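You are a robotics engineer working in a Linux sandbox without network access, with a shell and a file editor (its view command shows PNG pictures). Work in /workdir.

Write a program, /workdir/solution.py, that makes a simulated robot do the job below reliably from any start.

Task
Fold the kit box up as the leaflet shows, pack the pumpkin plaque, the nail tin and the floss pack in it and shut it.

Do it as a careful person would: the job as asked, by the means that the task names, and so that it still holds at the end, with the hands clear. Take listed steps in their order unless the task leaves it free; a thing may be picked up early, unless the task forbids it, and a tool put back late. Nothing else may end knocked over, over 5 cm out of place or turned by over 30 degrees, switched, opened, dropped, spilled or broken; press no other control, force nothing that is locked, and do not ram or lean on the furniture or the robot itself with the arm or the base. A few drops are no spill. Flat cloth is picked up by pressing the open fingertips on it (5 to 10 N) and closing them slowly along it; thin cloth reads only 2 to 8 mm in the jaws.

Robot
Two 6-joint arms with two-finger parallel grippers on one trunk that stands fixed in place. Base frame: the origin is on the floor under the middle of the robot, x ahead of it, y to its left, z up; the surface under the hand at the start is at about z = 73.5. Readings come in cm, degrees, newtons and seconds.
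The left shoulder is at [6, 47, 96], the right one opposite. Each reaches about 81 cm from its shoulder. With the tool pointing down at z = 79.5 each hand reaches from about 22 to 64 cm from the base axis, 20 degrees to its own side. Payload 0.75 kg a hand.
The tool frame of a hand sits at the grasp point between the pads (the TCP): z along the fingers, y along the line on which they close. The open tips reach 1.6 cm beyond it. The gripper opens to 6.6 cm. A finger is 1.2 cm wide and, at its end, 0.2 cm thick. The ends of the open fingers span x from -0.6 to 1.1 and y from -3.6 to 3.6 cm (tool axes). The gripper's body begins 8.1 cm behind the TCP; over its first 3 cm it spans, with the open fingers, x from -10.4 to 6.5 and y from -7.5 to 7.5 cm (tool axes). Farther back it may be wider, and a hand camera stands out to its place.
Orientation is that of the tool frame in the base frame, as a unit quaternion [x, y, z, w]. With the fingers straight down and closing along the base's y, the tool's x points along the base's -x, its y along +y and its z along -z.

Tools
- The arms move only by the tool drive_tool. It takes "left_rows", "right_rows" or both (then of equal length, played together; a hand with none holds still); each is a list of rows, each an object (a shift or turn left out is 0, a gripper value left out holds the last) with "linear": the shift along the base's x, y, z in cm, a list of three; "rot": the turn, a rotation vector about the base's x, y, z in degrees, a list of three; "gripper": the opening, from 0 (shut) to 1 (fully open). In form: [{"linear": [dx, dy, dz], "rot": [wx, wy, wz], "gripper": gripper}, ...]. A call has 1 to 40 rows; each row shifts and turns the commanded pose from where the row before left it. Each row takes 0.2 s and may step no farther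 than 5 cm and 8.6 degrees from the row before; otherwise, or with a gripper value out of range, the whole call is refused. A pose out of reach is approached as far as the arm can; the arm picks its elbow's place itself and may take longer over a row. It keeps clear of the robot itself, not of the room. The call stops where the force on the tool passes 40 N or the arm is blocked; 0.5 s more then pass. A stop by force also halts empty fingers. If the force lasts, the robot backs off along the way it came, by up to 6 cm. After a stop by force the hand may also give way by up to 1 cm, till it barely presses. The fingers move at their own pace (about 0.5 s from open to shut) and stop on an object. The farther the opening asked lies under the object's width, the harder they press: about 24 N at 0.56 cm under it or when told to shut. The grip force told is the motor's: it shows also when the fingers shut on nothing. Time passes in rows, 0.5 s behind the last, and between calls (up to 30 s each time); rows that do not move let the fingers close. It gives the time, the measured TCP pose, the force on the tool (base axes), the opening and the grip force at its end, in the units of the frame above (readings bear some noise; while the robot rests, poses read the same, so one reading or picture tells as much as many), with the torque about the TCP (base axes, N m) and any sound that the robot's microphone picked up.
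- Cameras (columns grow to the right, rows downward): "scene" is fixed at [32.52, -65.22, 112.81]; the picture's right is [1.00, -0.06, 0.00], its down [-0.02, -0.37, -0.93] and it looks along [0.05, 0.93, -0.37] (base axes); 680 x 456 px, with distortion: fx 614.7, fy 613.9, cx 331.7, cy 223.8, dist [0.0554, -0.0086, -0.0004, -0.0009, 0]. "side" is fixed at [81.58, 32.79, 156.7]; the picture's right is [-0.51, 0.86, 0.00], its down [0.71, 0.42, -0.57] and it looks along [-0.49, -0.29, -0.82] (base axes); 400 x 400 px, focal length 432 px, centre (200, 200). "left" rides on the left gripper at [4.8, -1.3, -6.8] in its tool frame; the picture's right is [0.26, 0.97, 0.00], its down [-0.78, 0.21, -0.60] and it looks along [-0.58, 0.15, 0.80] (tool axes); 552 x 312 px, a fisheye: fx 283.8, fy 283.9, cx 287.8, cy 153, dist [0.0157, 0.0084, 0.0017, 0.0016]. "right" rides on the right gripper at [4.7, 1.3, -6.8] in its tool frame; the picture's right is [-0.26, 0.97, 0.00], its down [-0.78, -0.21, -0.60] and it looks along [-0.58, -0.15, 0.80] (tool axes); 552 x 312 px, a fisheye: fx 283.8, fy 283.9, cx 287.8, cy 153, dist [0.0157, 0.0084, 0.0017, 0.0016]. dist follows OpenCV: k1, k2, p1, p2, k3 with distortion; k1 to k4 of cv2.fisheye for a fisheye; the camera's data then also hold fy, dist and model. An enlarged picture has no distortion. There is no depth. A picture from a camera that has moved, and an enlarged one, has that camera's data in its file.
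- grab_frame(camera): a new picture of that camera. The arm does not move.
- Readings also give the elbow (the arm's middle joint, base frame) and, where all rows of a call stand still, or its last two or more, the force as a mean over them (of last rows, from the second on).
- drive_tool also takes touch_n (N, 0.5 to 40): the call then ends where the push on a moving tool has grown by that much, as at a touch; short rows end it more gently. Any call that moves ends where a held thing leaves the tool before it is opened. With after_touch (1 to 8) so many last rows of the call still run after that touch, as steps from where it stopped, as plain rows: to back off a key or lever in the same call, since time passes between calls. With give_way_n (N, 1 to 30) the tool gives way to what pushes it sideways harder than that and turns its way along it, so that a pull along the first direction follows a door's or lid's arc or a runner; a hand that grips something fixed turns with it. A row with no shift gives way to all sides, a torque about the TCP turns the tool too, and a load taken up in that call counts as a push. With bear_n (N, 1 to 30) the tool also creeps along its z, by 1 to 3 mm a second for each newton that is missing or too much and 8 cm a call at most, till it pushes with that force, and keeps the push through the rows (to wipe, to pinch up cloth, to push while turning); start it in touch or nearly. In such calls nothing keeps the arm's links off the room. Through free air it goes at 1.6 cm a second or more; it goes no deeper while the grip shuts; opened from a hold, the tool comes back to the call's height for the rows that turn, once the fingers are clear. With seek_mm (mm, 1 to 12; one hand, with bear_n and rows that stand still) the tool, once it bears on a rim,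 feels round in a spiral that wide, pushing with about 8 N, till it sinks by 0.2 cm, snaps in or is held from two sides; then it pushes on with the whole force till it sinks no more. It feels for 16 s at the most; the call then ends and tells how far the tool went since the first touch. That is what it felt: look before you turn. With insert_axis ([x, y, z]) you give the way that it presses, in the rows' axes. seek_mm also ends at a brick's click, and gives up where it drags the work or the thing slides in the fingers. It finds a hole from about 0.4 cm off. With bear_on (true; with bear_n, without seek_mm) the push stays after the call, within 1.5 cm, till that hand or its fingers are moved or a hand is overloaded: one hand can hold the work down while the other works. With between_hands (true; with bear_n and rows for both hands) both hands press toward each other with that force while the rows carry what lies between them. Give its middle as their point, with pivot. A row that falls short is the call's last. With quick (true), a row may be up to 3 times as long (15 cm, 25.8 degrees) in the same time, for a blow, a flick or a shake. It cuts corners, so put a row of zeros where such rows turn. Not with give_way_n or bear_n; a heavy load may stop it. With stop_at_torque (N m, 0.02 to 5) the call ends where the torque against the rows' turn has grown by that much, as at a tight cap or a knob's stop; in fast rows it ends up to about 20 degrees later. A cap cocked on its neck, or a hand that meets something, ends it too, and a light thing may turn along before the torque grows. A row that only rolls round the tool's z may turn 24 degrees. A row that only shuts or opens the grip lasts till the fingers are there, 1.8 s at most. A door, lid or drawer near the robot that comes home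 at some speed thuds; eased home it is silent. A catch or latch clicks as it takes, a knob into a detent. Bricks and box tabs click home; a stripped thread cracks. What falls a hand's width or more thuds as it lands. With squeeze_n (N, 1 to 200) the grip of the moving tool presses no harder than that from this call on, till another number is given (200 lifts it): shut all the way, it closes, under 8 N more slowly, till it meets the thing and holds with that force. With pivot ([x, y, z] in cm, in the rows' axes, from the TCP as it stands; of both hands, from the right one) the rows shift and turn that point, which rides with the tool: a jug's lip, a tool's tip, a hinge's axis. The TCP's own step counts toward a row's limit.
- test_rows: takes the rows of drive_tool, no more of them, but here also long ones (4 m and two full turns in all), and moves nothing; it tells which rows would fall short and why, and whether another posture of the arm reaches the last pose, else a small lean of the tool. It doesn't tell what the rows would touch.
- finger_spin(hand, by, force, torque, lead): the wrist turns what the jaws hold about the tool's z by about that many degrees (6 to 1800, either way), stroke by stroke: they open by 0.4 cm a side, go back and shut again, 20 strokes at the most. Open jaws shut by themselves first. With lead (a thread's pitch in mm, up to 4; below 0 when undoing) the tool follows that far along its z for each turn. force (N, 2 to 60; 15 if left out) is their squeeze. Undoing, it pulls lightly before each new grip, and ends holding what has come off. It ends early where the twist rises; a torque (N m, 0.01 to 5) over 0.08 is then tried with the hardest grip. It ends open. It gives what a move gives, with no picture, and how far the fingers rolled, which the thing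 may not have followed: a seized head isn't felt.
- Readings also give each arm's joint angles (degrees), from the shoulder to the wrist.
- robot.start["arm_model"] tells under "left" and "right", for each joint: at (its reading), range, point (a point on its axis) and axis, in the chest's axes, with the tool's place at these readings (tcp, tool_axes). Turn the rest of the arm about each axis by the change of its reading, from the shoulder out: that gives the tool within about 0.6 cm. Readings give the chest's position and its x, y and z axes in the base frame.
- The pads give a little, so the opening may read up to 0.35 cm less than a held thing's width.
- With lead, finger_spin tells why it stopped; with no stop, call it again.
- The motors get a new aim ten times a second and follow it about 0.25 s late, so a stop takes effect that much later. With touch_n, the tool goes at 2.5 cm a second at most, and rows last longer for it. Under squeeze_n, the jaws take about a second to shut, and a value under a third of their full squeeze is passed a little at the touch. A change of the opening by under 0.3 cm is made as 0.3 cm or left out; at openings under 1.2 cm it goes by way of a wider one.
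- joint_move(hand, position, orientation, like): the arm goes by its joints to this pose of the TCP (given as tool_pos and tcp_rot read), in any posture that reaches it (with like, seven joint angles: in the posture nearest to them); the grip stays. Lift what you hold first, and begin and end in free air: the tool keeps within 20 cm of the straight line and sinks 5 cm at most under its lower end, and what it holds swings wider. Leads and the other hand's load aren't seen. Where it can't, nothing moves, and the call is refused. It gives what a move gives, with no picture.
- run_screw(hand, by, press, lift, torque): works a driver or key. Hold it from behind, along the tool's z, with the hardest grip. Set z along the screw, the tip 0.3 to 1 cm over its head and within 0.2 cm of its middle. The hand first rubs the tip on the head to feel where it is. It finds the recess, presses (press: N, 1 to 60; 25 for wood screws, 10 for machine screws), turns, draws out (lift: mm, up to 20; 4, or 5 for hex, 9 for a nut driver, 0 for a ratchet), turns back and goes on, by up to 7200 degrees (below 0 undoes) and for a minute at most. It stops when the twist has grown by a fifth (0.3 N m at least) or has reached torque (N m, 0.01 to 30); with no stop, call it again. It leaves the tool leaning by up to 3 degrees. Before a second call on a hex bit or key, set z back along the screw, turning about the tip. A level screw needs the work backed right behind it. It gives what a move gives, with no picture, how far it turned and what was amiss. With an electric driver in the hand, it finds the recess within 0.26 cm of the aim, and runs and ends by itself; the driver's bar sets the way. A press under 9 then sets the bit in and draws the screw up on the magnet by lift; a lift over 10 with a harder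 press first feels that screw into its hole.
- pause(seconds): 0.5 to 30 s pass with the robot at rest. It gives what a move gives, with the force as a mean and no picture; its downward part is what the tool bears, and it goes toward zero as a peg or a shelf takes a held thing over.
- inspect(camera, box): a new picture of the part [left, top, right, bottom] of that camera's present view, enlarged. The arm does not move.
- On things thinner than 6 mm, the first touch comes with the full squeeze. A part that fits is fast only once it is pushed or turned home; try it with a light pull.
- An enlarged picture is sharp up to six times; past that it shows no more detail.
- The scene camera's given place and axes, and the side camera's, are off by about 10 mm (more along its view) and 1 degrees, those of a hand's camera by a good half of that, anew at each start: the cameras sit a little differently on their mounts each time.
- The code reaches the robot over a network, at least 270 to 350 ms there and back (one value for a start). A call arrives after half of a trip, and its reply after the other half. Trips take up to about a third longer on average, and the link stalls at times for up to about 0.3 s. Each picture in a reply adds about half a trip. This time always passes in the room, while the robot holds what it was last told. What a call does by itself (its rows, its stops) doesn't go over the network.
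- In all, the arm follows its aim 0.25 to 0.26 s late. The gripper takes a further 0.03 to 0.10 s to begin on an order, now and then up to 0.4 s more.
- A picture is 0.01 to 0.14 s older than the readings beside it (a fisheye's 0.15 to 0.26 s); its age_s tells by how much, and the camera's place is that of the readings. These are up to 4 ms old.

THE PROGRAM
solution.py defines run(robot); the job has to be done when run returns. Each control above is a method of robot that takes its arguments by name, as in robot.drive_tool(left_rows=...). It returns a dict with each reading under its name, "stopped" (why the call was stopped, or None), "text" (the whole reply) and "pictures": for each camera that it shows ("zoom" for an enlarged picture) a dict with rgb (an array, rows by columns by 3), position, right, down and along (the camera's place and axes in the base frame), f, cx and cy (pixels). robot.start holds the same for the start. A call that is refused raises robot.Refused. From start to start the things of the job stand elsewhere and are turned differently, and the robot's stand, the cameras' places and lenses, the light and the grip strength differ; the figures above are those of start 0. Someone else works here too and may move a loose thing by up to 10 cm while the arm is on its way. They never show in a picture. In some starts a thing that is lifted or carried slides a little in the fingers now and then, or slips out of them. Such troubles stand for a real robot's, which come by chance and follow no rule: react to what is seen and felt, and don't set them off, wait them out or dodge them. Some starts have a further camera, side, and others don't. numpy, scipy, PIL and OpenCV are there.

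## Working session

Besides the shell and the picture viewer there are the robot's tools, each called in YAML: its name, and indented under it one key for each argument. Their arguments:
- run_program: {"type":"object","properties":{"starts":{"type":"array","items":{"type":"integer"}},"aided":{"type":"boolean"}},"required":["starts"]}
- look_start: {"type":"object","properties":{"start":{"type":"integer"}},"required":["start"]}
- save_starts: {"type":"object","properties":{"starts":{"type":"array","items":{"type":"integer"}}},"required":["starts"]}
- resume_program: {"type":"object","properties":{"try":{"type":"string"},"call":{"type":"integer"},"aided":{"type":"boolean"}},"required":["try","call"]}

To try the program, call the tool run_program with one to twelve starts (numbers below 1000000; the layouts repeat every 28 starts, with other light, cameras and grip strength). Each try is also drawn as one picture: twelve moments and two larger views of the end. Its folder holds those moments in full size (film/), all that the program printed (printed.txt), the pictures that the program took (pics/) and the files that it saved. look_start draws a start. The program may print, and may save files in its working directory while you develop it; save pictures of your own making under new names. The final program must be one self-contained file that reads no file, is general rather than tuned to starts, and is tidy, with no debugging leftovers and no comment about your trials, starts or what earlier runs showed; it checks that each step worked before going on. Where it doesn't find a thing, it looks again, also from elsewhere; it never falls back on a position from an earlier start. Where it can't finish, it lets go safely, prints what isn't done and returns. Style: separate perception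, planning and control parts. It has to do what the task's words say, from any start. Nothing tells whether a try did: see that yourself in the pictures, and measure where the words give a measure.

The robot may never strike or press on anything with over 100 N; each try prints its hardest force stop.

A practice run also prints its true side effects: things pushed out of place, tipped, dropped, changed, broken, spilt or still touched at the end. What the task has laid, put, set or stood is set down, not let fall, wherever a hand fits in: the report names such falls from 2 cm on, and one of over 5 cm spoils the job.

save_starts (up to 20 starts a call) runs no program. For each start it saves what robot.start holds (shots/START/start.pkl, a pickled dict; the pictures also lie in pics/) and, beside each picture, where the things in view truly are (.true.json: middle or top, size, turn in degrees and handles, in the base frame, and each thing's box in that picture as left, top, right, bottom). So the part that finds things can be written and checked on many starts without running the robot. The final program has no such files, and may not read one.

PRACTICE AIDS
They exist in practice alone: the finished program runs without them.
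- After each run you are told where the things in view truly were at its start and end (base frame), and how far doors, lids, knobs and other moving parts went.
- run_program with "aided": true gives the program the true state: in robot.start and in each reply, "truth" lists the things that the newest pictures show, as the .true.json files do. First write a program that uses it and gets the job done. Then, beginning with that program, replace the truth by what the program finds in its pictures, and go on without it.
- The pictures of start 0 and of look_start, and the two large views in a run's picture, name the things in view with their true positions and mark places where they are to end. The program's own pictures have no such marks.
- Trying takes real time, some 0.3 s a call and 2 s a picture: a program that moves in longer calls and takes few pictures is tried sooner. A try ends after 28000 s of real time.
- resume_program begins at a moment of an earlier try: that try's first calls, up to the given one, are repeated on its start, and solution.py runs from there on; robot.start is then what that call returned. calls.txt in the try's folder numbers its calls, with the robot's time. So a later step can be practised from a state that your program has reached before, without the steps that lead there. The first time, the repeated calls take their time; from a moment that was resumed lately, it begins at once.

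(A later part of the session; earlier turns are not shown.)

run_program:
  starts: [0,1,2,3,4,5,6,7,8,9,12,15]
  aided: true

```text
start 0: the program ran to its end; ended at 2289 s after 830 calls; force stops 0; side effects: kit front is still touched; picture: runs/090_start0/film.png
truly, at the start (base frame, cm): kit box middle [43.6, 11.3, 73.6], turned -8.0 degrees; pumpkin plaque middle [51.8, -13.0, 74.3], turned 15.0 degrees; kit box inside top [43.7, 11.5, 73.8], turned -8.0 degrees; nail tin middle [25.9, -10.8, 74.3], turned -17.0 degrees; floss pack middle [38.0, -11.8, 74.3], turned -117.0 degrees; string pin middle [38.8, -18.6, 75.9], turned -90.0 degrees; string pin middle [34.8, -18.6, 75.9], turned -90.0 degrees; string pin middle [42.8, -18.6, 75.9], turned -90.0 degrees; string pin middle [38.8, -23.4, 75.9], turned -90.0 degrees; string pin middle [30.8, -18.6, 75.9], turned -90.0 degrees; string pin middle [34.8, -23.4, 75.9], turned -90.0 degrees; string pin middle [42.8, -23.4, 75.9], turned -90.0 degrees; string pin middle [30.8, -23.4, 75.9], turned -90.0 degrees; string pin middle [26.8, -18.6, 75.9], turned -90.0 degrees; pin holder middle [34.8, -21.0, 74.5], turned -90.0 degrees; string pin middle [26.8, -23.4, 75.9], turned -90.0 degrees
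truly, at the end (base frame, cm): kit box middle [30.3, -36.5, 96.3], turned -21.0 degrees; pumpkin plaque middle [51.7, -13.9, 74.3], turned 26.0 degrees; kit box inside top [30.4, -36.3, 96.3], turned -21.0 degrees; nail tin middle [25.9, -10.8, 74.3], turned -17.0 degrees; floss pack middle [37.9, -11.8, 74.3], turned -118.0 degrees; kit box front wall middle [27.1, -39.0, 103.9], turned to 77.6 degrees (shut 90.0, open 0.0); kit box wall top middle [27.1, -37.1, 106.3], turned to 1.2 degrees (shut 90.0, open 0.0); kit box right front ear middle [32.8, -40.0, 105.7], turned to 84.0 degrees (shut 90.0, open 0.0); kit box left front ear middle [22.1, -35.9, 102.5], turned to 84.3 degrees (shut 90.0, open 0.0); kit box inner wall middle [28.1, -34.6, 105.9], turned to 67.3 degrees (shut 90.0, open 0.0); kit box right side middle [38.4, -37.5, 100.2], turned to 67.0 degrees (shut 90.0, open 0.0); kit box left side middle [22.7, -31.7, 95.6], turned to 68.1 degrees (shut 90.0, open 0.0); kit box right back ear middle [39.5, -31.4, 94.3], turned to 74.1 degrees (shut 90.0, open 0.0); kit box back wall middle [34.6, -30.6, 89.0], turned to 5.6 degrees (shut 90.0, open 0.0); kit box left back ear middle [28.2, -26.4, 89.4], turned to 34.3 degrees (shut 90.0, open 0.0); kit box lid middle [38.8, -24.2, 83.0], turned to 3.8 degrees (shut 90.0, open 0.0)
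truly, parts that move: kit box left side turns from 90 (shut) to 0 (open) degrees: -0 at the start, -0 to 145.7 on the way, 68.1 at the end; kit box left back ear turns from 90 (shut) to 0 (open) degrees: 0 at the start, -19.2 to 140.7 on the way, 34.3 at the end; kit box left front ear turns from 90 (shut) to 0 (open) degrees: -0 at the start, -19 to 168.7 on the way, 84.3 at the end; kit box back wall turns from 90 (shut) to 0 (open) degrees: -0 at the start, -0.8 to 5.9 on the way, 5.6 at the end; kit box front wall turns from 90 (shut) to 0 (open) degrees: -0 at the start, -0.7 to 108 on the way, 77.6 at the end; kit box wall top turns from 90 (shut) to 0 (open) degrees: -0 at the start, -0.3 to 13.9 on the way, 1.2 at the end; kit box left lid wing turns from 90 (shut) to 0 (open) degrees: 0 at the start, 0 to 0.7 on the way, 0.6 at the end; kit box lid turns from 90 (shut) to 0 (open) degrees: 0 at the start, 0 to 4.8 on the way, 3.8 at the end

start 1: the program ran to its end; ended at 2418 s after 892 calls; force stops 0; side effects: none; picture: runs/090_start1/film.png
truly, at the start (base frame, cm): kit box middle [30.7, 17.7, 73.6], turned 11.0 degrees; pumpkin plaque middle [50.3, 3.4, 74.3], turned -3.0 degrees; kit box inside top [30.7, 17.9, 73.8], turned 11.0 degrees; nail tin middle [23.9, -12.2, 74.3], turned -166.0 degrees; floss pack middle [35.8, -10.9, 74.3], turned 28.0 degrees; string pin middle [26.8, -18.6, 75.9], turned -90.0 degrees; string pin middle [30.8, -18.6, 75.9], turned -90.0 degrees; string pin middle [34.8, -18.6, 75.9], turned -90.0 degrees; kit box inner wall middle [33.9, 1.8, 73.6], turned to -0.0 degrees (shut 90.0, open 0.0); string pin middle [38.8, -18.6, 75.9], turned -90.0 degrees; kit box wall top middle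 [33.3, 4.7, 73.6], turned to -0.0 degrees (shut 90.0, open 0.0); string pin middle [26.8, -23.4, 75.9], turned -90.0 degrees; string pin middle [30.8, -23.4, 75.9], turned -90.0 degrees; kit box left front ear middle [22.6, 5.7, 73.6], turned to -0.0 degrees (shut 90.0, open 0.0); pin holder middle [34.8, -21.0, 74.5], turned -90.0 degrees; string pin middle [34.8, -23.4, 75.9], turned -90.0 degrees
truly, at the end (base frame, cm): kit box middle [33.8, 19.1, 73.6], turned 7.0 degrees; pumpkin plaque middle [33.1, 22.2, 74.6], turned 95.0 degrees; floss pack middle [36.8, 16.1, 74.6], turned 97.0 degrees; string-art panel middle [36.8, -39.0, 74.9], turned -90.0 degrees; kit box left back ear middle [28.2, 25.8, 76.3], turned to 89.5 degrees (shut 90.0, open 0.0); kit box back wall middle [32.8, 26.8, 76.3], turned to 87.7 degrees (shut 90.0, open 0.0); kit box right back ear middle [37.6, 27.0, 76.3], turned to 89.5 degrees (shut 90.0, open 0.0); string pin middle [26.8, -23.4, 75.9], turned -90.0 degrees; stem cutout middle [30.5, -56.4, 74.1], turned -20.0 degrees; string pin middle [30.8, -23.4, 75.9], turned -90.0 degrees; kit box lid middle [33.7, 19.8, 78.8], turned to 93.8 degrees (shut 90.0, open 0.0); string pin middle [34.8, -23.4, 75.9], turned -90.0 degrees; string pin middle [38.8, -23.4, 75.9], turned -90.0 degrees; kit box left lid wing middle [26.7, 18.6, 76.7], turned to 94.0 degrees (shut 90.0, open 0.0); string pin middle [26.8, -18.6, 75.9], turned -90.0 degrees; leaf cutout middle [40.8, -57.0, 74.1], turned 70.0 degrees
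truly, parts that move: kit box inner wall turns from 90 (shut) to 0 (open) degrees: -0 at the start, -0.3 to 117.5 on the way, 86.9 at the end; kit box wall top turns from 90 (shut) to 0 (open) degrees: -0 at the start, -0.3 to 92.9 on the way, 92.4 at the end; kit box left front ear turns from 90 (shut) to 0 (open) degrees: -0 at the start, -16.3 to 165 on the way, 89.6 at the end; kit box right back ear turns from 90 (shut) to 0 (open) degrees: 0 at the start, -15.1 to 172 on the way, 89.5 at the end; kit box right lid wing turns from 90 (shut) to 0 (open) degrees: 0 at the start, 0 to 172 on the way, 92.9 at the end; kit box right side turns from 90 (shut) to 0 (open) degrees: -0 at the start, -0 to 144.3 on the way, 89.6 at the end; kit box back wall turns from 90 (shut) to 0 (open) degrees: -0 at the start, -1.6 to 90.6 on the way, 87.7 at the end; kit box lid turns from 90 (shut) to 0 (open) degrees: 0 at the start, -0.5 to 93.8 on the way, 93.8 at the end

start 2: the program ran to its end; ended at 2662 s after 939 calls; force stops 3, the hardest at 49 N; side effects: none; picture: runs/090_start2/film.png
truly, at the start (base frame, cm): kit box middle [27.4, 20.8, 73.6], turned -24.0 degrees; pumpkin plaque middle [52.1, -2.0, 74.3], turned 14.0 degrees; kit box inside top [27.5, 20.9, 73.8], turned -24.0 degrees; nail tin middle [28.7, -1.3, 74.3], turned 21.0 degrees; floss pack middle [42.6, 1.7, 74.3], turned -144.0 degrees; leaflet middle [62.6, 27.8, 86.8], turned -88.0 degrees; kit box right lid wing middle [44.1, 35.8, 73.6], turned to 0.0 degrees (shut 90.0, open 0.0); kit box right back ear middle [40.9, 26.0, 73.6], turned to 0.0 degrees (shut 90.0, open 0.0); kit box lid middle [35.5, 39.2, 73.6], turned to 0.0 degrees (shut 90.0, open 0.0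); kit box lid flap middle [39.3, 47.7, 73.6], turned to 0.0 degrees (shut 90.0, open 0.0); kit box back wall middle [31.5, 30.2, 73.6], turned to -0.0 degrees (shut 90.0, open 0.0); string pin middle [26.8, -13.6, 75.9], turned -90.0 degrees; string pin middle [30.8, -13.6, 75.9], turned -90.0 degrees; string pin middle [34.8, -13.6, 75.9], turned -90.0 degrees; string pin middle [38.8, -13.6, 75.9], turned -90.0 degrees; string pin middle [26.8, -18.4, 75.9], turned -90.0 degrees
truly, at the end (base frame, cm): kit box middle [33.5, 13.4, 73.6], turned 9.0 degrees; pumpkin plaque middle [32.9, 16.9, 74.6], turned 99.0 degrees; kit box inside top [33.5, 13.5, 73.8], turned 9.0 degrees; nail tin middle [31.4, 10.2, 74.6], turned -81.0 degrees; floss pack middle [36.3, 11.4, 74.6], turned -81.0 degrees; stem cutout middle [30.5, -51.4, 74.1], turned -20.0 degrees; string-art panel middle [36.8, -34.0, 74.9], turned -90.0 degrees; leaf cutout middle [40.8, -52.0, 74.1], turned 70.0 degrees; kit box back wall middle [32.2, 21.0, 76.3], turned to 87.8 degrees (shut 90.0, open 0.0); kit box left back ear middle [27.6, 19.8, 76.3], turned to 90.7 degrees (shut 90.0, open 0.0); kit box right back ear middle [37.0, 21.3, 76.3], turned to 90.8 degrees (shut 90.0, open 0.0); string pin middle [26.8, -18.4, 75.9], turned -90.0 degrees; string pin middle [30.8, -18.4, 75.9], turned -90.0 degrees; string pin middle [34.8, -18.4, 75.9], turned -90.0 degrees; kit box lid middle [33.4, 14.1, 78.8], turned to 93.1 degrees (shut 90.0, open 0.0); string pin middle [38.8, -18.4, 75.9], turned -90.0 degrees
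truly, parts that move: kit box right lid wing turns from 90 (shut) to 0 (open) degrees: 0 at the start, 0 to 170.9 on the way, 93.1 at the end; kit box right back ear turns from 90 (shut) to 0 (open) degrees: 0 at the start, -21.1 to 172 on the way, 90.8 at the end; kit box lid turns from 90 (shut) to 0 (open) degrees: 0 at the start, -0.7 to 93.1 on the way, 93.1 at the end; kit box lid flap turns from 90 (shut) to 0 (open) degrees: 0 at the start, 0 to 133.8 on the way, 86.7 at the end; kit box back wall turns from 90 (shut) to 0 (open) degrees: -0 at the start, -1.8 to 90.6 on the way, 87.8 at the end; kit box right side turns from 90 (shut) to 0 (open) degrees: -0 at the start, -0 to 146.8 on the way, 89.6 at the end; kit box left lid wing turns from 90 (shut) to 0 (open) degrees: 0 at the start, 0 to 171.7 on the way, 96.7 at the end; kit box right front ear turns from 90 (shut) to 0 (open) degrees: -0 at the start, -20.9 to 161.7 on the way, 89.6 at the end

start 3: the program ran to its end; ended at 790 s after 313 calls; force stops 8, the hardest at 63 N; side effects: none; picture: runs/090_start3/film.png
truly, at the start (base frame, cm): kit box middle [31.3, 12.6, 73.6], turned 9.0 degrees; pumpkin plaque middle [43.8, -8.7, 74.3], turned -58.0 degrees; kit box inside top [31.3, 12.8, 73.8], turned 9.0 degrees; nail tin middle [30.7, -12.1, 74.3], turned -27.0 degrees; floss pack middle [55.9, -3.7, 74.3], turned -104.0 degrees; kit box right side middle [41.5, 14.2, 73.6], turned to -0.0 degrees (shut 90.0, open 0.0); kit box right back ear middle [39.9, 24.4, 73.6], turned to 0.0 degrees (shut 90.0, open 0.0); kit box back wall middle [29.7, 22.8, 73.6], turned to -0.0 degrees (shut 90.0, open 0.0); kit box right front ear middle [43.1, 4.1, 73.6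], turned to -0.0 degrees (shut 90.0, open 0.0); kit box right lid wing middle [37.2, 34.3, 73.6], turned to 0.0 degrees (shut 90.0, open 0.0); kit box front wall middle [32.9, 2.4, 73.6], turned to -0.0 degrees (shut 90.0, open 0.0); leaflet middle [61.4, 26.0, 86.8], turned -89.0 degrees; kit box lid middle [28.2, 32.5, 73.6], turned to 0.0 degrees (shut 90.0, open 0.0); string pin middle [30.8, -18.6, 75.9], turned -90.0 degrees; string pin middle [34.8, -18.6, 75.9], turned -90.0 degrees; kit box left side middle [21.1, 11.0, 73.6], turned to -0.0 degrees (shut 90.0, open 0.0)
truly, at the end (base frame, cm): kit box middle [35.5, 20.0, 73.7], turned -9.0 degrees; pumpkin plaque middle [43.8, -8.7, 74.3], turned -58.0 degrees; kit box inside top [35.5, 20.2, 73.8], turned -9.0 degrees; nail tin middle [30.7, -12.1, 74.3], turned -27.0 degrees; floss pack middle [55.9, -3.7, 74.3], turned -104.0 degrees; kit box left back ear middle [27.7, 31.3, 76.0], turned to -26.7 degrees (shut 90.0, open 0.0); kit box left lid wing middle [29.5, 41.7, 73.7], turned to 0.0 degrees (shut 90.0, open 0.0); string-art panel middle [36.8, -39.0, 74.9], turned -90.0 degrees; kit box lid middle [38.6, 39.9, 73.7], turned to -0.1 degrees (shut 90.0, open 0.0); string pin middle [26.8, -23.4, 75.9], turned -90.0 degrees; string pin middle [30.8, -23.4, 75.9], turned -90.0 degrees; stem cutout middle [30.5, -56.4, 74.1], turned -20.0 degrees; kit box lid flap middle [40.1, 49.1, 73.7], turned to 0.0 degrees (shut 90.0, open 0.0); string pin middle [34.8, -23.4, 75.9], turned -90.0 degrees; kit box back wall middle [37.1, 30.2, 73.7], turned to -0.2 degrees (shut 90.0, open 0.0); kit box left side middle [27.4, 21.3, 76.3], turned to 78.7 degrees (shut 90.0, open 0.0)
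truly, parts that move: kit box right side turns from 90 (shut) to 0 (open) degrees: -0 at the start, -0 to 142.1 on the way, 80.8 at the end; kit box right back ear turns from 90 (shut) to 0 (open) degrees: 0 at the start, -11.2 to 0.2 on the way, 0.1 at the end; kit box back wall turns from 90 (shut) to 0 (open) degrees: -0 at the start, -0.5 to 1.1 on the way, -0.2 at the end; kit box right front ear turns from 90 (shut) to 0 (open) degrees: -0 at the start, -11 to 0.1 on the way, 0.1 at the end; kit box right lid wing turns from 90 (shut) to 0 (open) degrees: 0 at the start, 0 to 0.1 on the way, 0.1 at the end; kit box front wall turns from 90 (shut) to 0 (open) degrees: -0 at the start, -0.9 to 0.5 on the way, 0.1 at the end; kit box lid turns from 90 (shut) to 0 (open) degrees: 0 at the start, -0.3 to 0.3 on the way, -0.1 at the end; kit box left side turns from 90 (shut) to 0 (open) degrees: -0 at the start, -0 to 150.8 on the way, 78.7 at the end

start 4: the program ran to its end; ended at 2307 s after 868 calls; force stops 0; side effects: none; picture: runs/090_start4/film.png
truly, at the start (base frame, cm): kit box middle [28.3, 3.7, 73.6], turned 16.0 degrees; pumpkin plaque middle [55.2, -21.3, 74.3], turned 132.0 degrees; kit box inside top [28.2, 3.9, 73.8], turned 16.0 degrees; nail tin middle [33.0, -22.8, 74.3], turned 9.0 degrees; floss pack middle [42.0, -19.2, 74.3], turned -109.0 degrees; string pin middle [42.8, -28.6, 75.9], turned -90.0 degrees; string pin middle [38.8, -28.6, 75.9], turned -90.0 degrees; string pin middle [42.8, -33.4, 75.9], turned -90.0 degrees; string pin middle [38.8, -33.4, 75.9], turned -90.0 degrees; string pin middle [34.8, -28.6, 75.9], turned -90.0 degrees; string pin middle [34.8, -33.4, 75.9], turned -90.0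 degrees; string pin middle [30.8, -28.6, 75.9], turned -90.0 degrees; pin holder middle [34.8, -31.0, 74.5], turned -90.0 degrees; string pin middle [30.8, -33.4, 75.9], turned -90.0 degrees; kit box right side middle [38.2, 6.5, 73.6], turned to -0.0 degrees (shut 90.0, open 0.0); string pin middle [26.8, -28.6, 75.9], turned -90.0 degrees
truly, at the end (base frame, cm): kit box middle [39.4, 15.1, 73.6], turned 6.0 degrees; pumpkin plaque middle [39.0, 17.8, 74.6], turned 95.0 degrees; kit box inside top [39.4, 15.2, 73.8], turned 6.0 degrees; nail tin middle [37.0, 11.8, 74.6], turned 97.0 degrees; floss pack middle [42.4, 12.6, 74.6], turned -79.0 degrees; string pin middle [26.8, -33.4, 75.9], turned -90.0 degrees; string pin middle [30.8, -33.4, 75.9], turned -90.0 degrees; string pin middle [34.8, -33.4, 75.9], turned -90.0 degrees; string pin middle [26.8, -28.6, 75.9], turned -90.0 degrees; string pin middle [38.8, -33.4, 75.9], turned -90.0 degrees; string pin middle [30.8, -28.6, 75.9], turned -90.0 degrees; string pin middle [34.8, -28.6, 75.9], turned -90.0 degrees; string-art panel middle [36.8, -49.0, 74.9], turned -90.0 degrees; pin holder middle [34.8, -31.0, 74.5], turned -90.0 degrees; string pin middle [42.8, -33.4, 75.9], turned -90.0 degrees; string pin middle [38.8, -28.6, 75.9], turned -90.0 degrees
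truly, parts that move: kit box right side turns from 90 (shut) to 0 (open) degrees: -0 at the start, -0 to 143.3 on the way, 89.8 at the end; kit box right front ear turns from 90 (shut) to 0 (open) degrees: -0 at the start, -13.4 to 158.7 on the way, 89.6 at the end; kit box right back ear turns from 90 (shut) to 0 (open) degrees: 0 at the start, -13.6 to 172 on the way, 89.5 at the end; kit box front wall turns from 90 (shut) to 0 (open) degrees: -0 at the start, -1.3 to 90.9 on the way, 89.5 at the end; kit box back wall turns from 90 (shut) to 0 (open) degrees: -0 at the start, -1.7 to 90.6 on the way, 87.6 at the end; kit box wall top turns from 90 (shut) to 0 (open) degrees: -0 at the start, -0.3 to 94.4 on the way, 94 at the end; kit box left side turns from 90 (shut) to 0 (open) degrees: -0 at the start, -0 to 143.2 on the way, 89.8 at the end; kit box inner wall turns from 90 (shut) to 0 (open) degrees: -0 at the start, -0.6 to 113.5 on the way, 86.2 at the end

start 5: the program ran to its end; ended at 2433 s after 877 calls; force stops 1, the hardest at 43 N; side effects: none; picture: runs/090_start5/film.png
truly, at the start (base frame, cm): kit box middle [30.7, 20.7, 73.6], turned 9.0 degrees; pumpkin plaque middle [48.0, -3.7, 74.3], turned -13.0 degrees; kit box inside top [30.7, 20.9, 73.8], turned 9.0 degrees; nail tin middle [47.2, 3.8, 74.3], turned -174.0 degrees; floss pack middle [37.7, -5.2, 74.3], turned 27.0 degrees; kit box right side middle [40.9, 22.3, 73.6], turned to -0.0 degrees (shut 90.0, open 0.0); kit box back wall middle [29.1, 30.9, 73.6], turned to -0.0 degrees (shut 90.0, open 0.0); kit box right back ear middle [39.3, 32.5, 73.6], turned to 0.0 degrees (shut 90.0, open 0.0); kit box front wall middle [32.3, 10.5, 73.6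], turned to -0.0 degrees (shut 90.0, open 0.0); kit box right front ear middle [42.5, 12.2, 73.6], turned to -0.0 degrees (shut 90.0, open 0.0); kit box left side middle [20.5, 19.1, 73.6], turned to -0.0 degrees (shut 90.0, open 0.0); string pin middle [26.8, -13.6, 75.9], turned -90.0 degrees; string pin middle [30.8, -13.6, 75.9], turned -90.0 degrees; kit box wall top middle [32.8, 7.6, 73.6], turned to -0.0 degrees (shut 90.0, open 0.0); string pin middle [34.8, -13.6, 75.9], turned -90.0 degrees; kit box left back ear middle [18.9, 29.3, 73.6], turned to 0.0 degrees (shut 90.0, open 0.0)
truly, at the end (base frame, cm): kit box middle [42.5, 15.4, 73.6], turned -5.0 degrees; pumpkin plaque middle [42.7, 19.1, 74.6], turned 85.0 degrees; kit box inside top [42.5, 15.6, 73.8], turned -5.0 degrees; nail tin middle [39.5, 13.1, 74.6], turned -95.0 degrees; floss pack middle [44.9, 12.4, 74.6], turned -96.0 degrees; stem cutout middle [30.5, -51.4, 74.1], turned -20.0 degrees; string-art panel middle [36.8, -34.0, 74.9], turned -90.0 degrees; leaf cutout middle [40.8, -52.0, 74.1], turned 70.0 degrees; kit box left back ear middle [38.4, 23.1, 76.3], turned to 89.5 degrees (shut 90.0, open 0.0); string pin middle [26.8, -18.4, 75.9], turned -90.0 degrees; string pin middle [30.8, -18.4, 75.9], turned -90.0 degrees; kit box back wall middle [43.2, 23.1, 76.3], turned to 87.7 degrees (shut 90.0, open 0.0); string pin middle [34.8, -18.4, 75.9], turned -90.0 degrees; kit box left lid wing middle [35.5, 16.5, 76.8], turned to 95.5 degrees (shut 90.0, open 0.0); string pin middle [38.8, -18.4, 75.9], turned -90.0 degrees; kit box left side middle [34.8, 16.1, 76.3], turned to 89.6 degrees (shut 90.0, open 0.0)
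truly, parts that move: kit box right side turns from 90 (shut) to 0 (open) degrees: -0 at the start, -0 to 144.1 on the way, 89.6 at the end; kit box back wall turns from 90 (shut) to 0 (open) degrees: -0 at the start, -1.6 to 90.6 on the way, 87.7 at the end; kit box right back ear turns from 90 (shut) to 0 (open) degrees: 0 at the start, -14.7 to 172 on the way, 89.5 at the end; kit box front wall turns from 90 (shut) to 0 (open) degrees: -0 at the start, -0.2 to 90.8 on the way, 89.5 at the end; kit box right front ear turns from 90 (shut) to 0 (open) degrees: -0 at the start, -14.6 to 168.2 on the way, 89.6 at the end; kit box left side turns from 90 (shut) to 0 (open) degrees: -0 at the start, -0 to 146.9 on the way, 89.6 at the end; kit box wall top turns from 90 (shut) to 0 (open) degrees: -0 at the start, -0 to 92.8 on the way, 92.3 at the end; kit box left back ear turns from 90 (shut) to 0 (open) degrees: 0 at the start, -21.9 to 172 on the way, 89.5 at the end

start 6: the program ran to its end; ended at 2572 s after 899 calls; force stops 0; side effects: none; picture: runs/090_start6/film.png
truly, at the start (base frame, cm): kit box middle [34.5, 17.0, 73.6], turned 38.0 degrees; pumpkin plaque middle [57.9, 3.8, 74.3], turned 91.0 degrees; kit box inside top [34.4, 17.1, 73.8], turned 38.0 degrees; nail tin middle [43.9, -14.5, 74.3], turned 2.0 degrees; floss pack middle [48.7, -4.0, 74.3], turned 42.0 degrees; string pin middle [53.3, -15.4, 75.9], turned -45.0 degrees; kit box right side middle [42.6, 23.3, 73.6], turned to -0.0 degrees (shut 90.0, open 0.0); string pin middle [56.1, -12.6, 75.9], turned -45.0 degrees; kit box front wall middle [40.9, 8.8, 73.6], turned to -0.0 degrees (shut 90.0, open 0.0); kit box back wall middle [28.1, 25.1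, 73.6], turned to -0.0 degrees (shut 90.0, open 0.0); string pin middle [56.7, -18.8, 75.9], turned -45.0 degrees; kit box right front ear middle [48.9, 15.3, 73.6], turned to -0.0 degrees (shut 90.0, open 0.0); string pin middle [59.0, -9.8, 75.9], turned -45.0 degrees; kit box right back ear middle [36.3, 31.4, 73.6], turned to 0.0 degrees (shut 90.0, open 0.0); kit box left front ear middle [32.7, 2.5, 73.6], turned to -0.0 degrees (shut 90.0, open 0.0); kit box wall top middle [42.7, 6.5, 73.6], turned to -0.0 degrees (shut 90.0, open 0.0)
truly, at the end (base frame, cm): kit box middle [30.5, 3.9, 73.6], turned -45.0 degrees; pumpkin plaque middle [32.8, 6.4, 74.6], turned 45.0 degrees; kit box inside top [30.6, 4.0, 73.8], turned -45.0 degrees; nail tin middle [26.7, 3.5, 74.6], turned -135.0 degrees; floss pack middle [45.7, -8.1, 74.3], turned -29.0 degrees; kit box left lid wing middle [39.6, 23.7, 75.6], turned to 77.9 degrees (shut 90.0, open 0.0); leaflet middle [58.3, 40.0, 86.8], turned -59.0 degrees; kit box left back ear middle [32.1, 12.2, 76.3], turned to 94.4 degrees (shut 90.0, open 0.0); kit box lid flap middle [50.5, 23.8, 75.6], turned to 63.5 degrees (shut 90.0, open 0.0); kit box lid middle [44.7, 18.1, 73.7], turned to -0.0 degrees (shut 90.0, open 0.0); kit box left side middle [25.0, 9.3, 76.3], turned to 89.3 degrees (shut 90.0, open 0.0); kit box back wall middle [37.8, 11.1, 73.7], turned to 0.0 degrees (shut 90.0, open 0.0)
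truly, parts that move: kit box right side turns from 90 (shut) to 0 (open) degrees: -0 at the start, -0 to 147.4 on the way, 89 at the end; kit box front wall turns from 90 (shut) to 0 (open) degrees: -0 at the start, -0.6 to 91.2 on the way, 89.5 at the end; kit box back wall turns from 90 (shut) to 0 (open) degrees: -0 at the start, -1.2 to 0.5 on the way, 0 at the end; kit box right front ear turns from 90 (shut) to 0 (open) degrees: -0 at the start, -24 to 162.7 on the way, 89.6 at the end; kit box right back ear turns from 90 (shut) to 0 (open) degrees: 0 at the start, -24.3 to 172 on the way, 97.2 at the end; kit box left front ear turns from 90 (shut) to 0 (open) degrees: -0 at the start, -16.5 to 170.8 on the way, 89.6 at the end; kit box wall top turns from 90 (shut) to 0 (open) degrees: -0 at the start, -0.2 to 87.9 on the way, 87.1 at the end; kit box left side turns from 90 (shut) to 0 (open) degrees: -0 at the start, -0 to 144.6 on the way, 89.3 at the end

start 7: the program ran to its end; ended at 2415 s after 877 calls; force stops 2, the hardest at 43 N; side effects: none; picture: runs/090_start7/film.png
truly, at the start (base frame, cm): kit box middle [31.6, 16.3, 73.6], turned 26.0 degrees; pumpkin plaque middle [50.2, -5.7, 74.3], turned 164.0 degrees; kit box inside top [31.5, 16.4, 73.8], turned 26.0 degrees; nail tin middle [30.3, -8.4, 74.3], turned -36.0 degrees; floss pack middle [40.2, -9.8, 74.3], turned 86.0 degrees; string pin middle [34.8, -18.6, 75.9], turned -90.0 degrees; string pin middle [30.8, -18.6, 75.9], turned -90.0 degrees; string pin middle [38.8, -18.6, 75.9], turned -90.0 degrees; string pin middle [26.8, -18.6, 75.9], turned -90.0 degrees; string pin middle [42.8, -18.6, 75.9], turned -90.0 degrees; string pin middle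 [34.8, -23.4, 75.9], turned -90.0 degrees; string pin middle [30.8, -23.4, 75.9], turned -90.0 degrees; string pin middle [38.8, -23.4, 75.9], turned -90.0 degrees; string pin middle [26.8, -23.4, 75.9], turned -90.0 degrees; pin holder middle [34.8, -21.0, 74.5], turned -90.0 degrees; string pin middle [42.8, -23.4, 75.9], turned -90.0 degrees
truly, at the end (base frame, cm): kit box middle [42.9, 14.2, 73.6], turned -4.0 degrees; pumpkin plaque middle [43.0, 17.5, 74.6], turned -93.0 degrees; kit box inside top [42.9, 14.3, 73.8], turned -4.0 degrees; nail tin middle [40.1, 11.4, 74.6], turned 87.0 degrees; floss pack middle [45.6, 11.3, 74.6], turned 87.0 degrees; string-art panel middle [36.8, -39.0, 74.9], turned -90.0 degrees; string pin middle [26.8, -23.4, 75.9], turned -90.0 degrees; string pin middle [30.8, -23.4, 75.9], turned -90.0 degrees; stem cutout middle [30.5, -56.4, 74.1], turned -20.0 degrees; string pin middle [34.8, -23.4, 75.9], turned -90.0 degrees; string pin middle [38.8, -23.4, 75.9], turned -90.0 degrees; kit box left back ear middle [38.7, 21.8, 76.3], turned to 90.4 degrees (shut 90.0, open 0.0); leaf cutout middle [40.8, -57.0, 74.1], turned 70.0 degrees; string pin middle [26.8, -18.6, 75.9], turned -90.0 degrees; string pin middle [30.8, -18.6, 75.9], turned -90.0 degrees; string pin middle [42.8, -23.4, 75.9], turned -90.0 degrees
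truly, parts that move: kit box front wall turns from 90 (shut) to 0 (open) degrees: -0 at the start, -0.1 to 90.6 on the way, 89.5 at the end; kit box right side turns from 90 (shut) to 0 (open) degrees: -0 at the start, -0 to 144.6 on the way, 89.5 at the end; kit box left side turns from 90 (shut) to 0 (open) degrees: -0 at the start, -0 to 144.3 on the way, 89.5 at the end; kit box back wall turns from 90 (shut) to 0 (open) degrees: -0 at the start, -1.8 to 90.5 on the way, 87.7 at the end; kit box wall top turns from 90 (shut) to 0 (open) degrees: -0 at the start, -0.2 to 89.8 on the way, 88.5 at the end; kit box right front ear turns from 90 (shut) to 0 (open) degrees: -0 at the start, -15.7 to 159.5 on the way, 89.6 at the end; kit box left front ear turns from 90 (shut) to 0 (open) degrees: -0 at the start, -15.4 to 168.3 on the way, 89.6 at the end; kit box inner wall turns from 90 (shut) to 0 (open) degrees: -0 at the start, -0.5 to 133.6 on the way, 90.8 at the end

start 8: the program ran to its end; ended at 2509 s after 941 calls; force stops 0; side effects: none; picture: runs/090_start8/film.png
truly, at the start (base frame, cm): kit box middle [29.2, 9.3, 73.6], turned 44.0 degrees; pumpkin plaque middle [58.3, 11.1, 74.3], turned 109.0 degrees; kit box inside top [29.1, 9.4, 73.8], turned 44.0 degrees; nail tin middle [44.2, -13.7, 74.3], turned -138.0 degrees; floss pack middle [51.7, -7.8, 74.3], turned 74.0 degrees; kit box left front ear middle [29.0, -5.3, 73.6], turned to -0.0 degrees (shut 90.0, open 0.0); kit box inner wall middle [40.5, -2.4, 73.6], turned to -0.0 degrees (shut 90.0, open 0.0); kit box wall top middle [38.5, -0.2, 73.6], turned to -0.0 degrees (shut 90.0, open 0.0); kit box right side middle [36.6, 16.5, 73.6], turned to -0.0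 degrees (shut 90.0, open 0.0); kit box front wall middle [36.4, 1.9, 73.6], turned to -0.0 degrees (shut 90.0, open 0.0); kit box right back ear middle [29.4, 23.8, 73.6], turned to 0.0 degrees (shut 90.0, open 0.0); string pin middle [53.3, -15.4, 75.9], turned -45.0 degrees; kit box left side middle [21.8, 2.1, 73.6], turned to -0.0 degrees (shut 90.0, open 0.0); kit box right front ear middle [43.7, 9.1, 73.6], turned to -0.0 degrees (shut 90.0, open 0.0); kit box back wall middle [22.0, 16.7, 73.6], turned to -0.0 degrees (shut 90.0, open 0.0); string pin middle [56.1, -12.6, 75.9], turned -45.0 degrees
truly, at the end (base frame, cm): kit box middle [39.3, 14.7, 73.6], turned 2.0 degrees; pumpkin plaque middle [38.9, 18.2, 74.6], turned -91.0 degrees; kit box inside top [39.3, 14.8, 73.8], turned 2.0 degrees; nail tin middle [36.5, 12.3, 74.6], turned -89.0 degrees; floss pack middle [41.8, 12.3, 74.6], turned -88.0 degrees; kit box left back ear middle [34.3, 21.8, 76.3], turned to 90.8 degrees (shut 90.0, open 0.0); kit box back wall middle [39.0, 22.4, 76.3], turned to 87.8 degrees (shut 90.0, open 0.0); kit box right back ear middle [43.8, 22.1, 76.3], turned to 90.8 degrees (shut 90.0, open 0.0); kit box lid middle [39.3, 15.4, 78.9], turned to 92.6 degrees (shut 90.0, open 0.0); kit box left lid wing middle [32.3, 14.8, 76.9], turned to 95.6 degrees (shut 90.0, open 0.0); kit box left side middle [31.6, 14.4, 76.3], turned to 89.5 degrees (shut 90.0, open 0.0); kit box right lid wing middle [46.2, 15.3, 76.9], turned to 98.9 degrees (shut 90.0, open 0.0); kit box right side middle [47.0, 14.9, 76.3], turned to 89.5 degrees (shut 90.0, open 0.0); kit box wall top middle [39.5, 7.3, 79.0], turned to 88.2 degrees (shut 90.0, open 0.0)
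truly, parts that move: kit box left front ear turns from 90 (shut) to 0 (open) degrees: -0 at the start, -15.1 to 170.3 on the way, 89.6 at the end; kit box inner wall turns from 90 (shut) to 0 (open) degrees: -0 at the start, -0.4 to 130.6 on the way, 91.1 at the end; kit box wall top turns from 90 (shut) to 0 (open) degrees: -0 at the start, -0.1 to 89.3 on the way, 88.2 at the end; kit box right side turns from 90 (shut) to 0 (open) degrees: -0 at the start, -0 to 146.5 on the way, 89.5 at the end; kit box front wall turns from 90 (shut) to 0 (open) degrees: -0 at the start, -0.8 to 90.5 on the way, 89.5 at the end; kit box right back ear turns from 90 (shut) to 0 (open) degrees: 0 at the start, -21.5 to 172 on the way, 90.8 at the end; kit box left side turns from 90 (shut) to 0 (open) degrees: -0 at the start, -0 to 144.3 on the way, 89.5 at the end; kit box right front ear turns from 90 (shut) to 0 (open) degrees: -0 at the start, -21.3 to 166.3 on the way, 89.6 at the end

start 9: the program ran to its end; ended at 2319 s after 864 calls; force stops 0; side effects: none; picture: runs/090_start9/film.png
truly, at the start (base frame, cm): kit box middle [32.7, 17.2, 73.6], turned 0.0 degrees; pumpkin plaque middle [51.6, -5.5, 74.3], turned -79.0 degrees; kit box inside top [32.7, 17.3, 73.8], turned 0.0 degrees; nail tin middle [31.3, -7.8, 74.3], turned -10.0 degrees; floss pack middle [41.0, -7.3, 74.3], turned -4.0 degrees; string pin middle [39.8, -13.6, 75.9], turned -90.0 degrees; string pin middle [43.8, -13.6, 75.9], turned -90.0 degrees; string pin middle [35.8, -13.6, 75.9], turned -90.0 degrees; string pin middle [39.8, -18.4, 75.9], turned -90.0 degrees; string pin middle [43.8, -18.4, 75.9], turned -90.0 degrees; string pin middle [35.8, -18.4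, 75.9], turned -90.0 degrees; string pin middle [47.8, -13.6, 75.9], turned -90.0 degrees; string pin middle [31.8, -13.6, 75.9], turned -90.0 degrees; pin holder middle [39.8, -16.0, 74.5], turned -90.0 degrees; string pin middle [47.8, -18.4, 75.9], turned -90.0 degrees; string pin middle [31.8, -18.4, 75.9], turned -90.0 degrees
truly, at the end (base frame, cm): kit box middle [43.1, 15.6, 73.6], turned 0.0 degrees; pumpkin plaque middle [43.2, 19.1, 74.6], turned 87.0 degrees; kit box inside top [43.1, 15.8, 73.8], turned 0.0 degrees; nail tin middle [40.4, 13.5, 74.6], turned -91.0 degrees; floss pack middle [45.5, 13.2, 74.6], turned 89.0 degrees; stem cutout middle [35.5, -51.4, 74.1], turned -20.0 degrees; string-art panel middle [41.8, -34.0, 74.9], turned -90.0 degrees; kit box left back ear middle [38.4, 23.0, 76.3], turned to 89.5 degrees (shut 90.0, open 0.0); string pin middle [31.8, -18.4, 75.9], turned -90.0 degrees; leaf cutout middle [45.8, -52.0, 74.1], turned 70.0 degrees; string pin middle [35.8, -18.4, 75.9], turned -90.0 degrees; kit box back wall middle [43.1, 23.4, 76.3], turned to 87.7 degrees (shut 90.0, open 0.0); string pin middle [39.8, -18.4, 75.9], turned -90.0 degrees; kit box left lid wing middle [36.1, 16.0, 76.9], turned to 95.6 degrees (shut 90.0, open 0.0); kit box left side middle [35.4, 15.6, 76.3], turned to 89.4 degrees (shut 90.0, open 0.0); kit box lid middle [43.1, 16.3, 78.9], turned to 92.9 degrees (shut 90.0, open 0.0)
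truly, parts that move: kit box front wall turns from 90 (shut) to 0 (open) degrees: -0 at the start, -1.3 to 90.8 on the way, 89.5 at the end; kit box left side turns from 90 (shut) to 0 (open) degrees: -0 at the start, -0 to 145.9 on the way, 89.4 at the end; kit box right side turns from 90 (shut) to 0 (open) degrees: -0 at the start, -0 to 142 on the way, 89.4 at the end; kit box wall top turns from 90 (shut) to 0 (open) degrees: -0 at the start, -0.1 to 90.5 on the way, 90.2 at the end; kit box back wall turns from 90 (shut) to 0 (open) degrees: -0 at the start, -1.5 to 90.5 on the way, 87.7 at the end; kit box left front ear turns from 90 (shut) to 0 (open) degrees: -0 at the start, -19.9 to 170.7 on the way, 89.6 at the end; kit box right front ear turns from 90 (shut) to 0 (open) degrees: -0 at the start, -10.9 to 162 on the way, 89.6 at the end; kit box inner wall turns from 90 (shut) to 0 (open) degrees: -0 at the start, -0.5 to 116.6 on the way, 89.4 at the end

start 12: the program ran to its end; ended at 2463 s after 885 calls; force stops 0; side effects: none; picture: runs/090_start12/film.png
truly, at the start (base frame, cm): kit box middle [38.3, 6.6, 73.6], turned -11.0 degrees; pumpkin plaque middle [44.6, -20.3, 74.3], turned 149.0 degrees; kit box inside top [38.3, 6.8, 73.8], turned -11.0 degrees; nail tin middle [22.8, -22.2, 74.3], turned -21.0 degrees; floss pack middle [27.7, -15.5, 74.3], turned -7.0 degrees; string pin middle [38.8, -28.6, 75.9], turned -90.0 degrees; string pin middle [34.8, -28.6, 75.9], turned -90.0 degrees; string pin middle [42.8, -28.6, 75.9], turned -90.0 degrees; string pin middle [30.8, -28.6, 75.9], turned -90.0 degrees; string pin middle [38.8, -33.4, 75.9], turned -90.0 degrees; string pin middle [34.8, -33.4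, 75.9], turned -90.0 degrees; string pin middle [42.8, -33.4, 75.9], turned -90.0 degrees; string pin middle [30.8, -33.4, 75.9], turned -90.0 degrees; string pin middle [26.8, -28.6, 75.9], turned -90.0 degrees; pin holder middle [34.8, -31.0, 74.5], turned -90.0 degrees; string pin middle [26.8, -33.4, 75.9], turned -90.0 degrees
truly, at the end (base frame, cm): kit box middle [38.7, 15.1, 73.6], turned -1.0 degrees; pumpkin plaque middle [38.7, 18.5, 74.6], turned 83.0 degrees; kit box inside top [38.7, 15.2, 73.8], turned -1.0 degrees; nail tin middle [36.1, 12.9, 74.6], turned 88.0 degrees; floss pack middle [41.4, 12.3, 74.6], turned -91.0 degrees; string pin middle [30.8, -33.4, 75.9], turned -90.0 degrees; string pin middle [26.8, -33.4, 75.9], turned -90.0 degrees; string pin middle [34.8, -33.4, 75.9], turned -90.0 degrees; string pin middle [38.8, -33.4, 75.9], turned -90.0 degrees; string pin middle [30.8, -28.6, 75.9], turned -90.0 degrees; string pin middle [26.8, -28.6, 75.9], turned -90.0 degrees; string pin middle [34.8, -28.6, 75.9], turned -90.0 degrees; string-art panel middle [36.8, -49.0, 74.9], turned -90.0 degrees; string pin middle [42.8, -33.4, 75.9], turned -90.0 degrees; string pin middle [38.8, -28.6, 75.9], turned -90.0 degrees; pin holder middle [34.8, -31.0, 74.5], turned -90.0 degrees
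truly, parts that move: kit box left side turns from 90 (shut) to 0 (open) degrees: -0 at the start, -0 to 147.4 on the way, 89.5 at the end; kit box left back ear turns from 90 (shut) to 0 (open) degrees: 0 at the start, -23.3 to 172 on the way, 89.5 at the end; kit box back wall turns from 90 (shut) to 0 (open) degrees: -0 at the start, -1.7 to 90.6 on the way, 87.7 at the end; kit box left lid wing turns from 90 (shut) to 0 (open) degrees: 0 at the start, 0 to 171.6 on the way, 96.8 at the end; kit box lid turns from 90 (shut) to 0 (open) degrees: 0 at the start, -0.6 to 93.7 on the way, 93.7 at the end; kit box right lid wing turns from 90 (shut) to 0 (open) degrees: 0 at the start, 0 to 170.7 on the way, 94.8 at the end; kit box right side turns from 90 (shut) to 0 (open) degrees: -0 at the start, -0 to 144.4 on the way, 89.5 at the end; kit box front wall turns from 90 (shut) to 0 (open) degrees: -0 at the start, -0.1 to 90.6 on the way, 89.5 at the end

start 15: the program ran to its end; ended at 2500 s after 941 calls; force stops 1, the hardest at 40 N; side effects: none; picture: runs/090_start15/film.png
truly, at the start (base frame, cm): kit box middle [33.2, 15.0, 73.6], turned 72.0 degrees; pumpkin plaque middle [59.0, 6.9, 74.3], turned 4.0 degrees; kit box inside top [33.0, 15.1, 73.8], turned 72.0 degrees; nail tin middle [40.1, -11.1, 74.3], turned 42.0 degrees; floss pack middle [52.3, -4.9, 74.3], turned -84.0 degrees; kit box right side middle [36.4, 24.8, 73.6], turned to -0.0 degrees (shut 90.0, open 0.0); kit box right front ear middle [46.1, 21.7, 73.6], turned to -0.0 degrees (shut 90.0, open 0.0); kit box right back ear middle [26.6, 28.0, 73.6], turned to 0.0 degrees (shut 90.0, open 0.0); kit box front wall middle [43.0, 11.8, 73.6], turned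 to -0.0 degrees (shut 90.0, open 0.0); kit box back wall middle [23.4, 18.2, 73.6], turned to -0.0 degrees (shut 90.0, open 0.0); kit box wall top middle [45.9, 10.9, 73.6], turned to -0.0 degrees (shut 90.0, open 0.0); kit box inner wall middle [48.7, 10.0, 73.6], turned to -0.0 degrees (shut 90.0, open 0.0); kit box left side middle [30.0, 5.2, 73.6], turned to -0.0 degrees (shut 90.0, open 0.0); kit box left front ear middle [39.8, 2.0, 73.6], turned to -0.0 degrees (shut 90.0, open 0.0); string pin middle [53.3, -15.4, 75.9], turned -45.0 degrees; leaflet middle [58.0, 38.2, 86.8], turned -35.0 degrees
truly, at the end (base frame, cm): kit box middle [35.1, 4.4, 73.6], turned 1.0 degrees; pumpkin plaque middle [34.8, 7.9, 74.6], turned 96.0 degrees; kit box inside top [35.1, 4.6, 73.8], turned 1.0 degrees; nail tin middle [32.0, 2.2, 74.6], turned 91.0 degrees; floss pack middle [37.7, 1.6, 74.6], turned -89.0 degrees; kit box lid flap middle [34.6, 29.7, 85.0], turned to 54.7 degrees (shut 90.0, open 0.0); kit box left lid wing middle [27.7, 22.3, 81.5], turned to 95.3 degrees (shut 90.0, open 0.0); kit box lid middle [34.7, 23.1, 79.5], turned to -1.1 degrees (shut 90.0, open 0.0); kit box right lid wing middle [41.8, 22.6, 81.5], turned to 94.8 degrees (shut 90.0, open 0.0); leaflet middle [58.9, 39.0, 86.8], turned -37.0 degrees; kit box back wall middle [34.9, 14.4, 74.9], turned to 28.8 degrees (shut 90.0, open 0.0); kit box left back ear middle [30.2, 11.5, 76.3], turned to 93.9 degrees (shut 90.0, open 0.0); kit box right back ear middle [39.7, 11.5, 76.3], turned to 96.1 degrees (shut 90.0, open 0.0)
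truly, parts that move: kit box right side turns from 90 (shut) to 0 (open) degrees: -0 at the start, -0 to 148.7 on the way, 89.6 at the end; kit box right front ear turns from 90 (shut) to 0 (open) degrees: -0 at the start, -27.1 to 164.2 on the way, 89.6 at the end; kit box right back ear turns from 90 (shut) to 0 (open) degrees: 0 at the start, -27.3 to 172 on the way, 96.1 at the end; kit box front wall turns from 90 (shut) to 0 (open) degrees: -0 at the start, -0.1 to 91.6 on the way, 89.5 at the end; kit box back wall turns from 90 (shut) to 0 (open) degrees: -0 at the start, -2 to 28.8 on the way, 28.8 at the end; kit box wall top turns from 90 (shut) to 0 (open) degrees: -0 at the start, -0 to 90.7 on the way, 89.4 at the end; kit box inner wall turns from 90 (shut) to 0 (open) degrees: -0 at the start, -0.4 to 126.9 on the way, 89.8 at the end; kit box left side turns from 90 (shut) to 0 (open) degrees: -0 at the start, -0 to 147.3 on the way, 89.4 at the end
```

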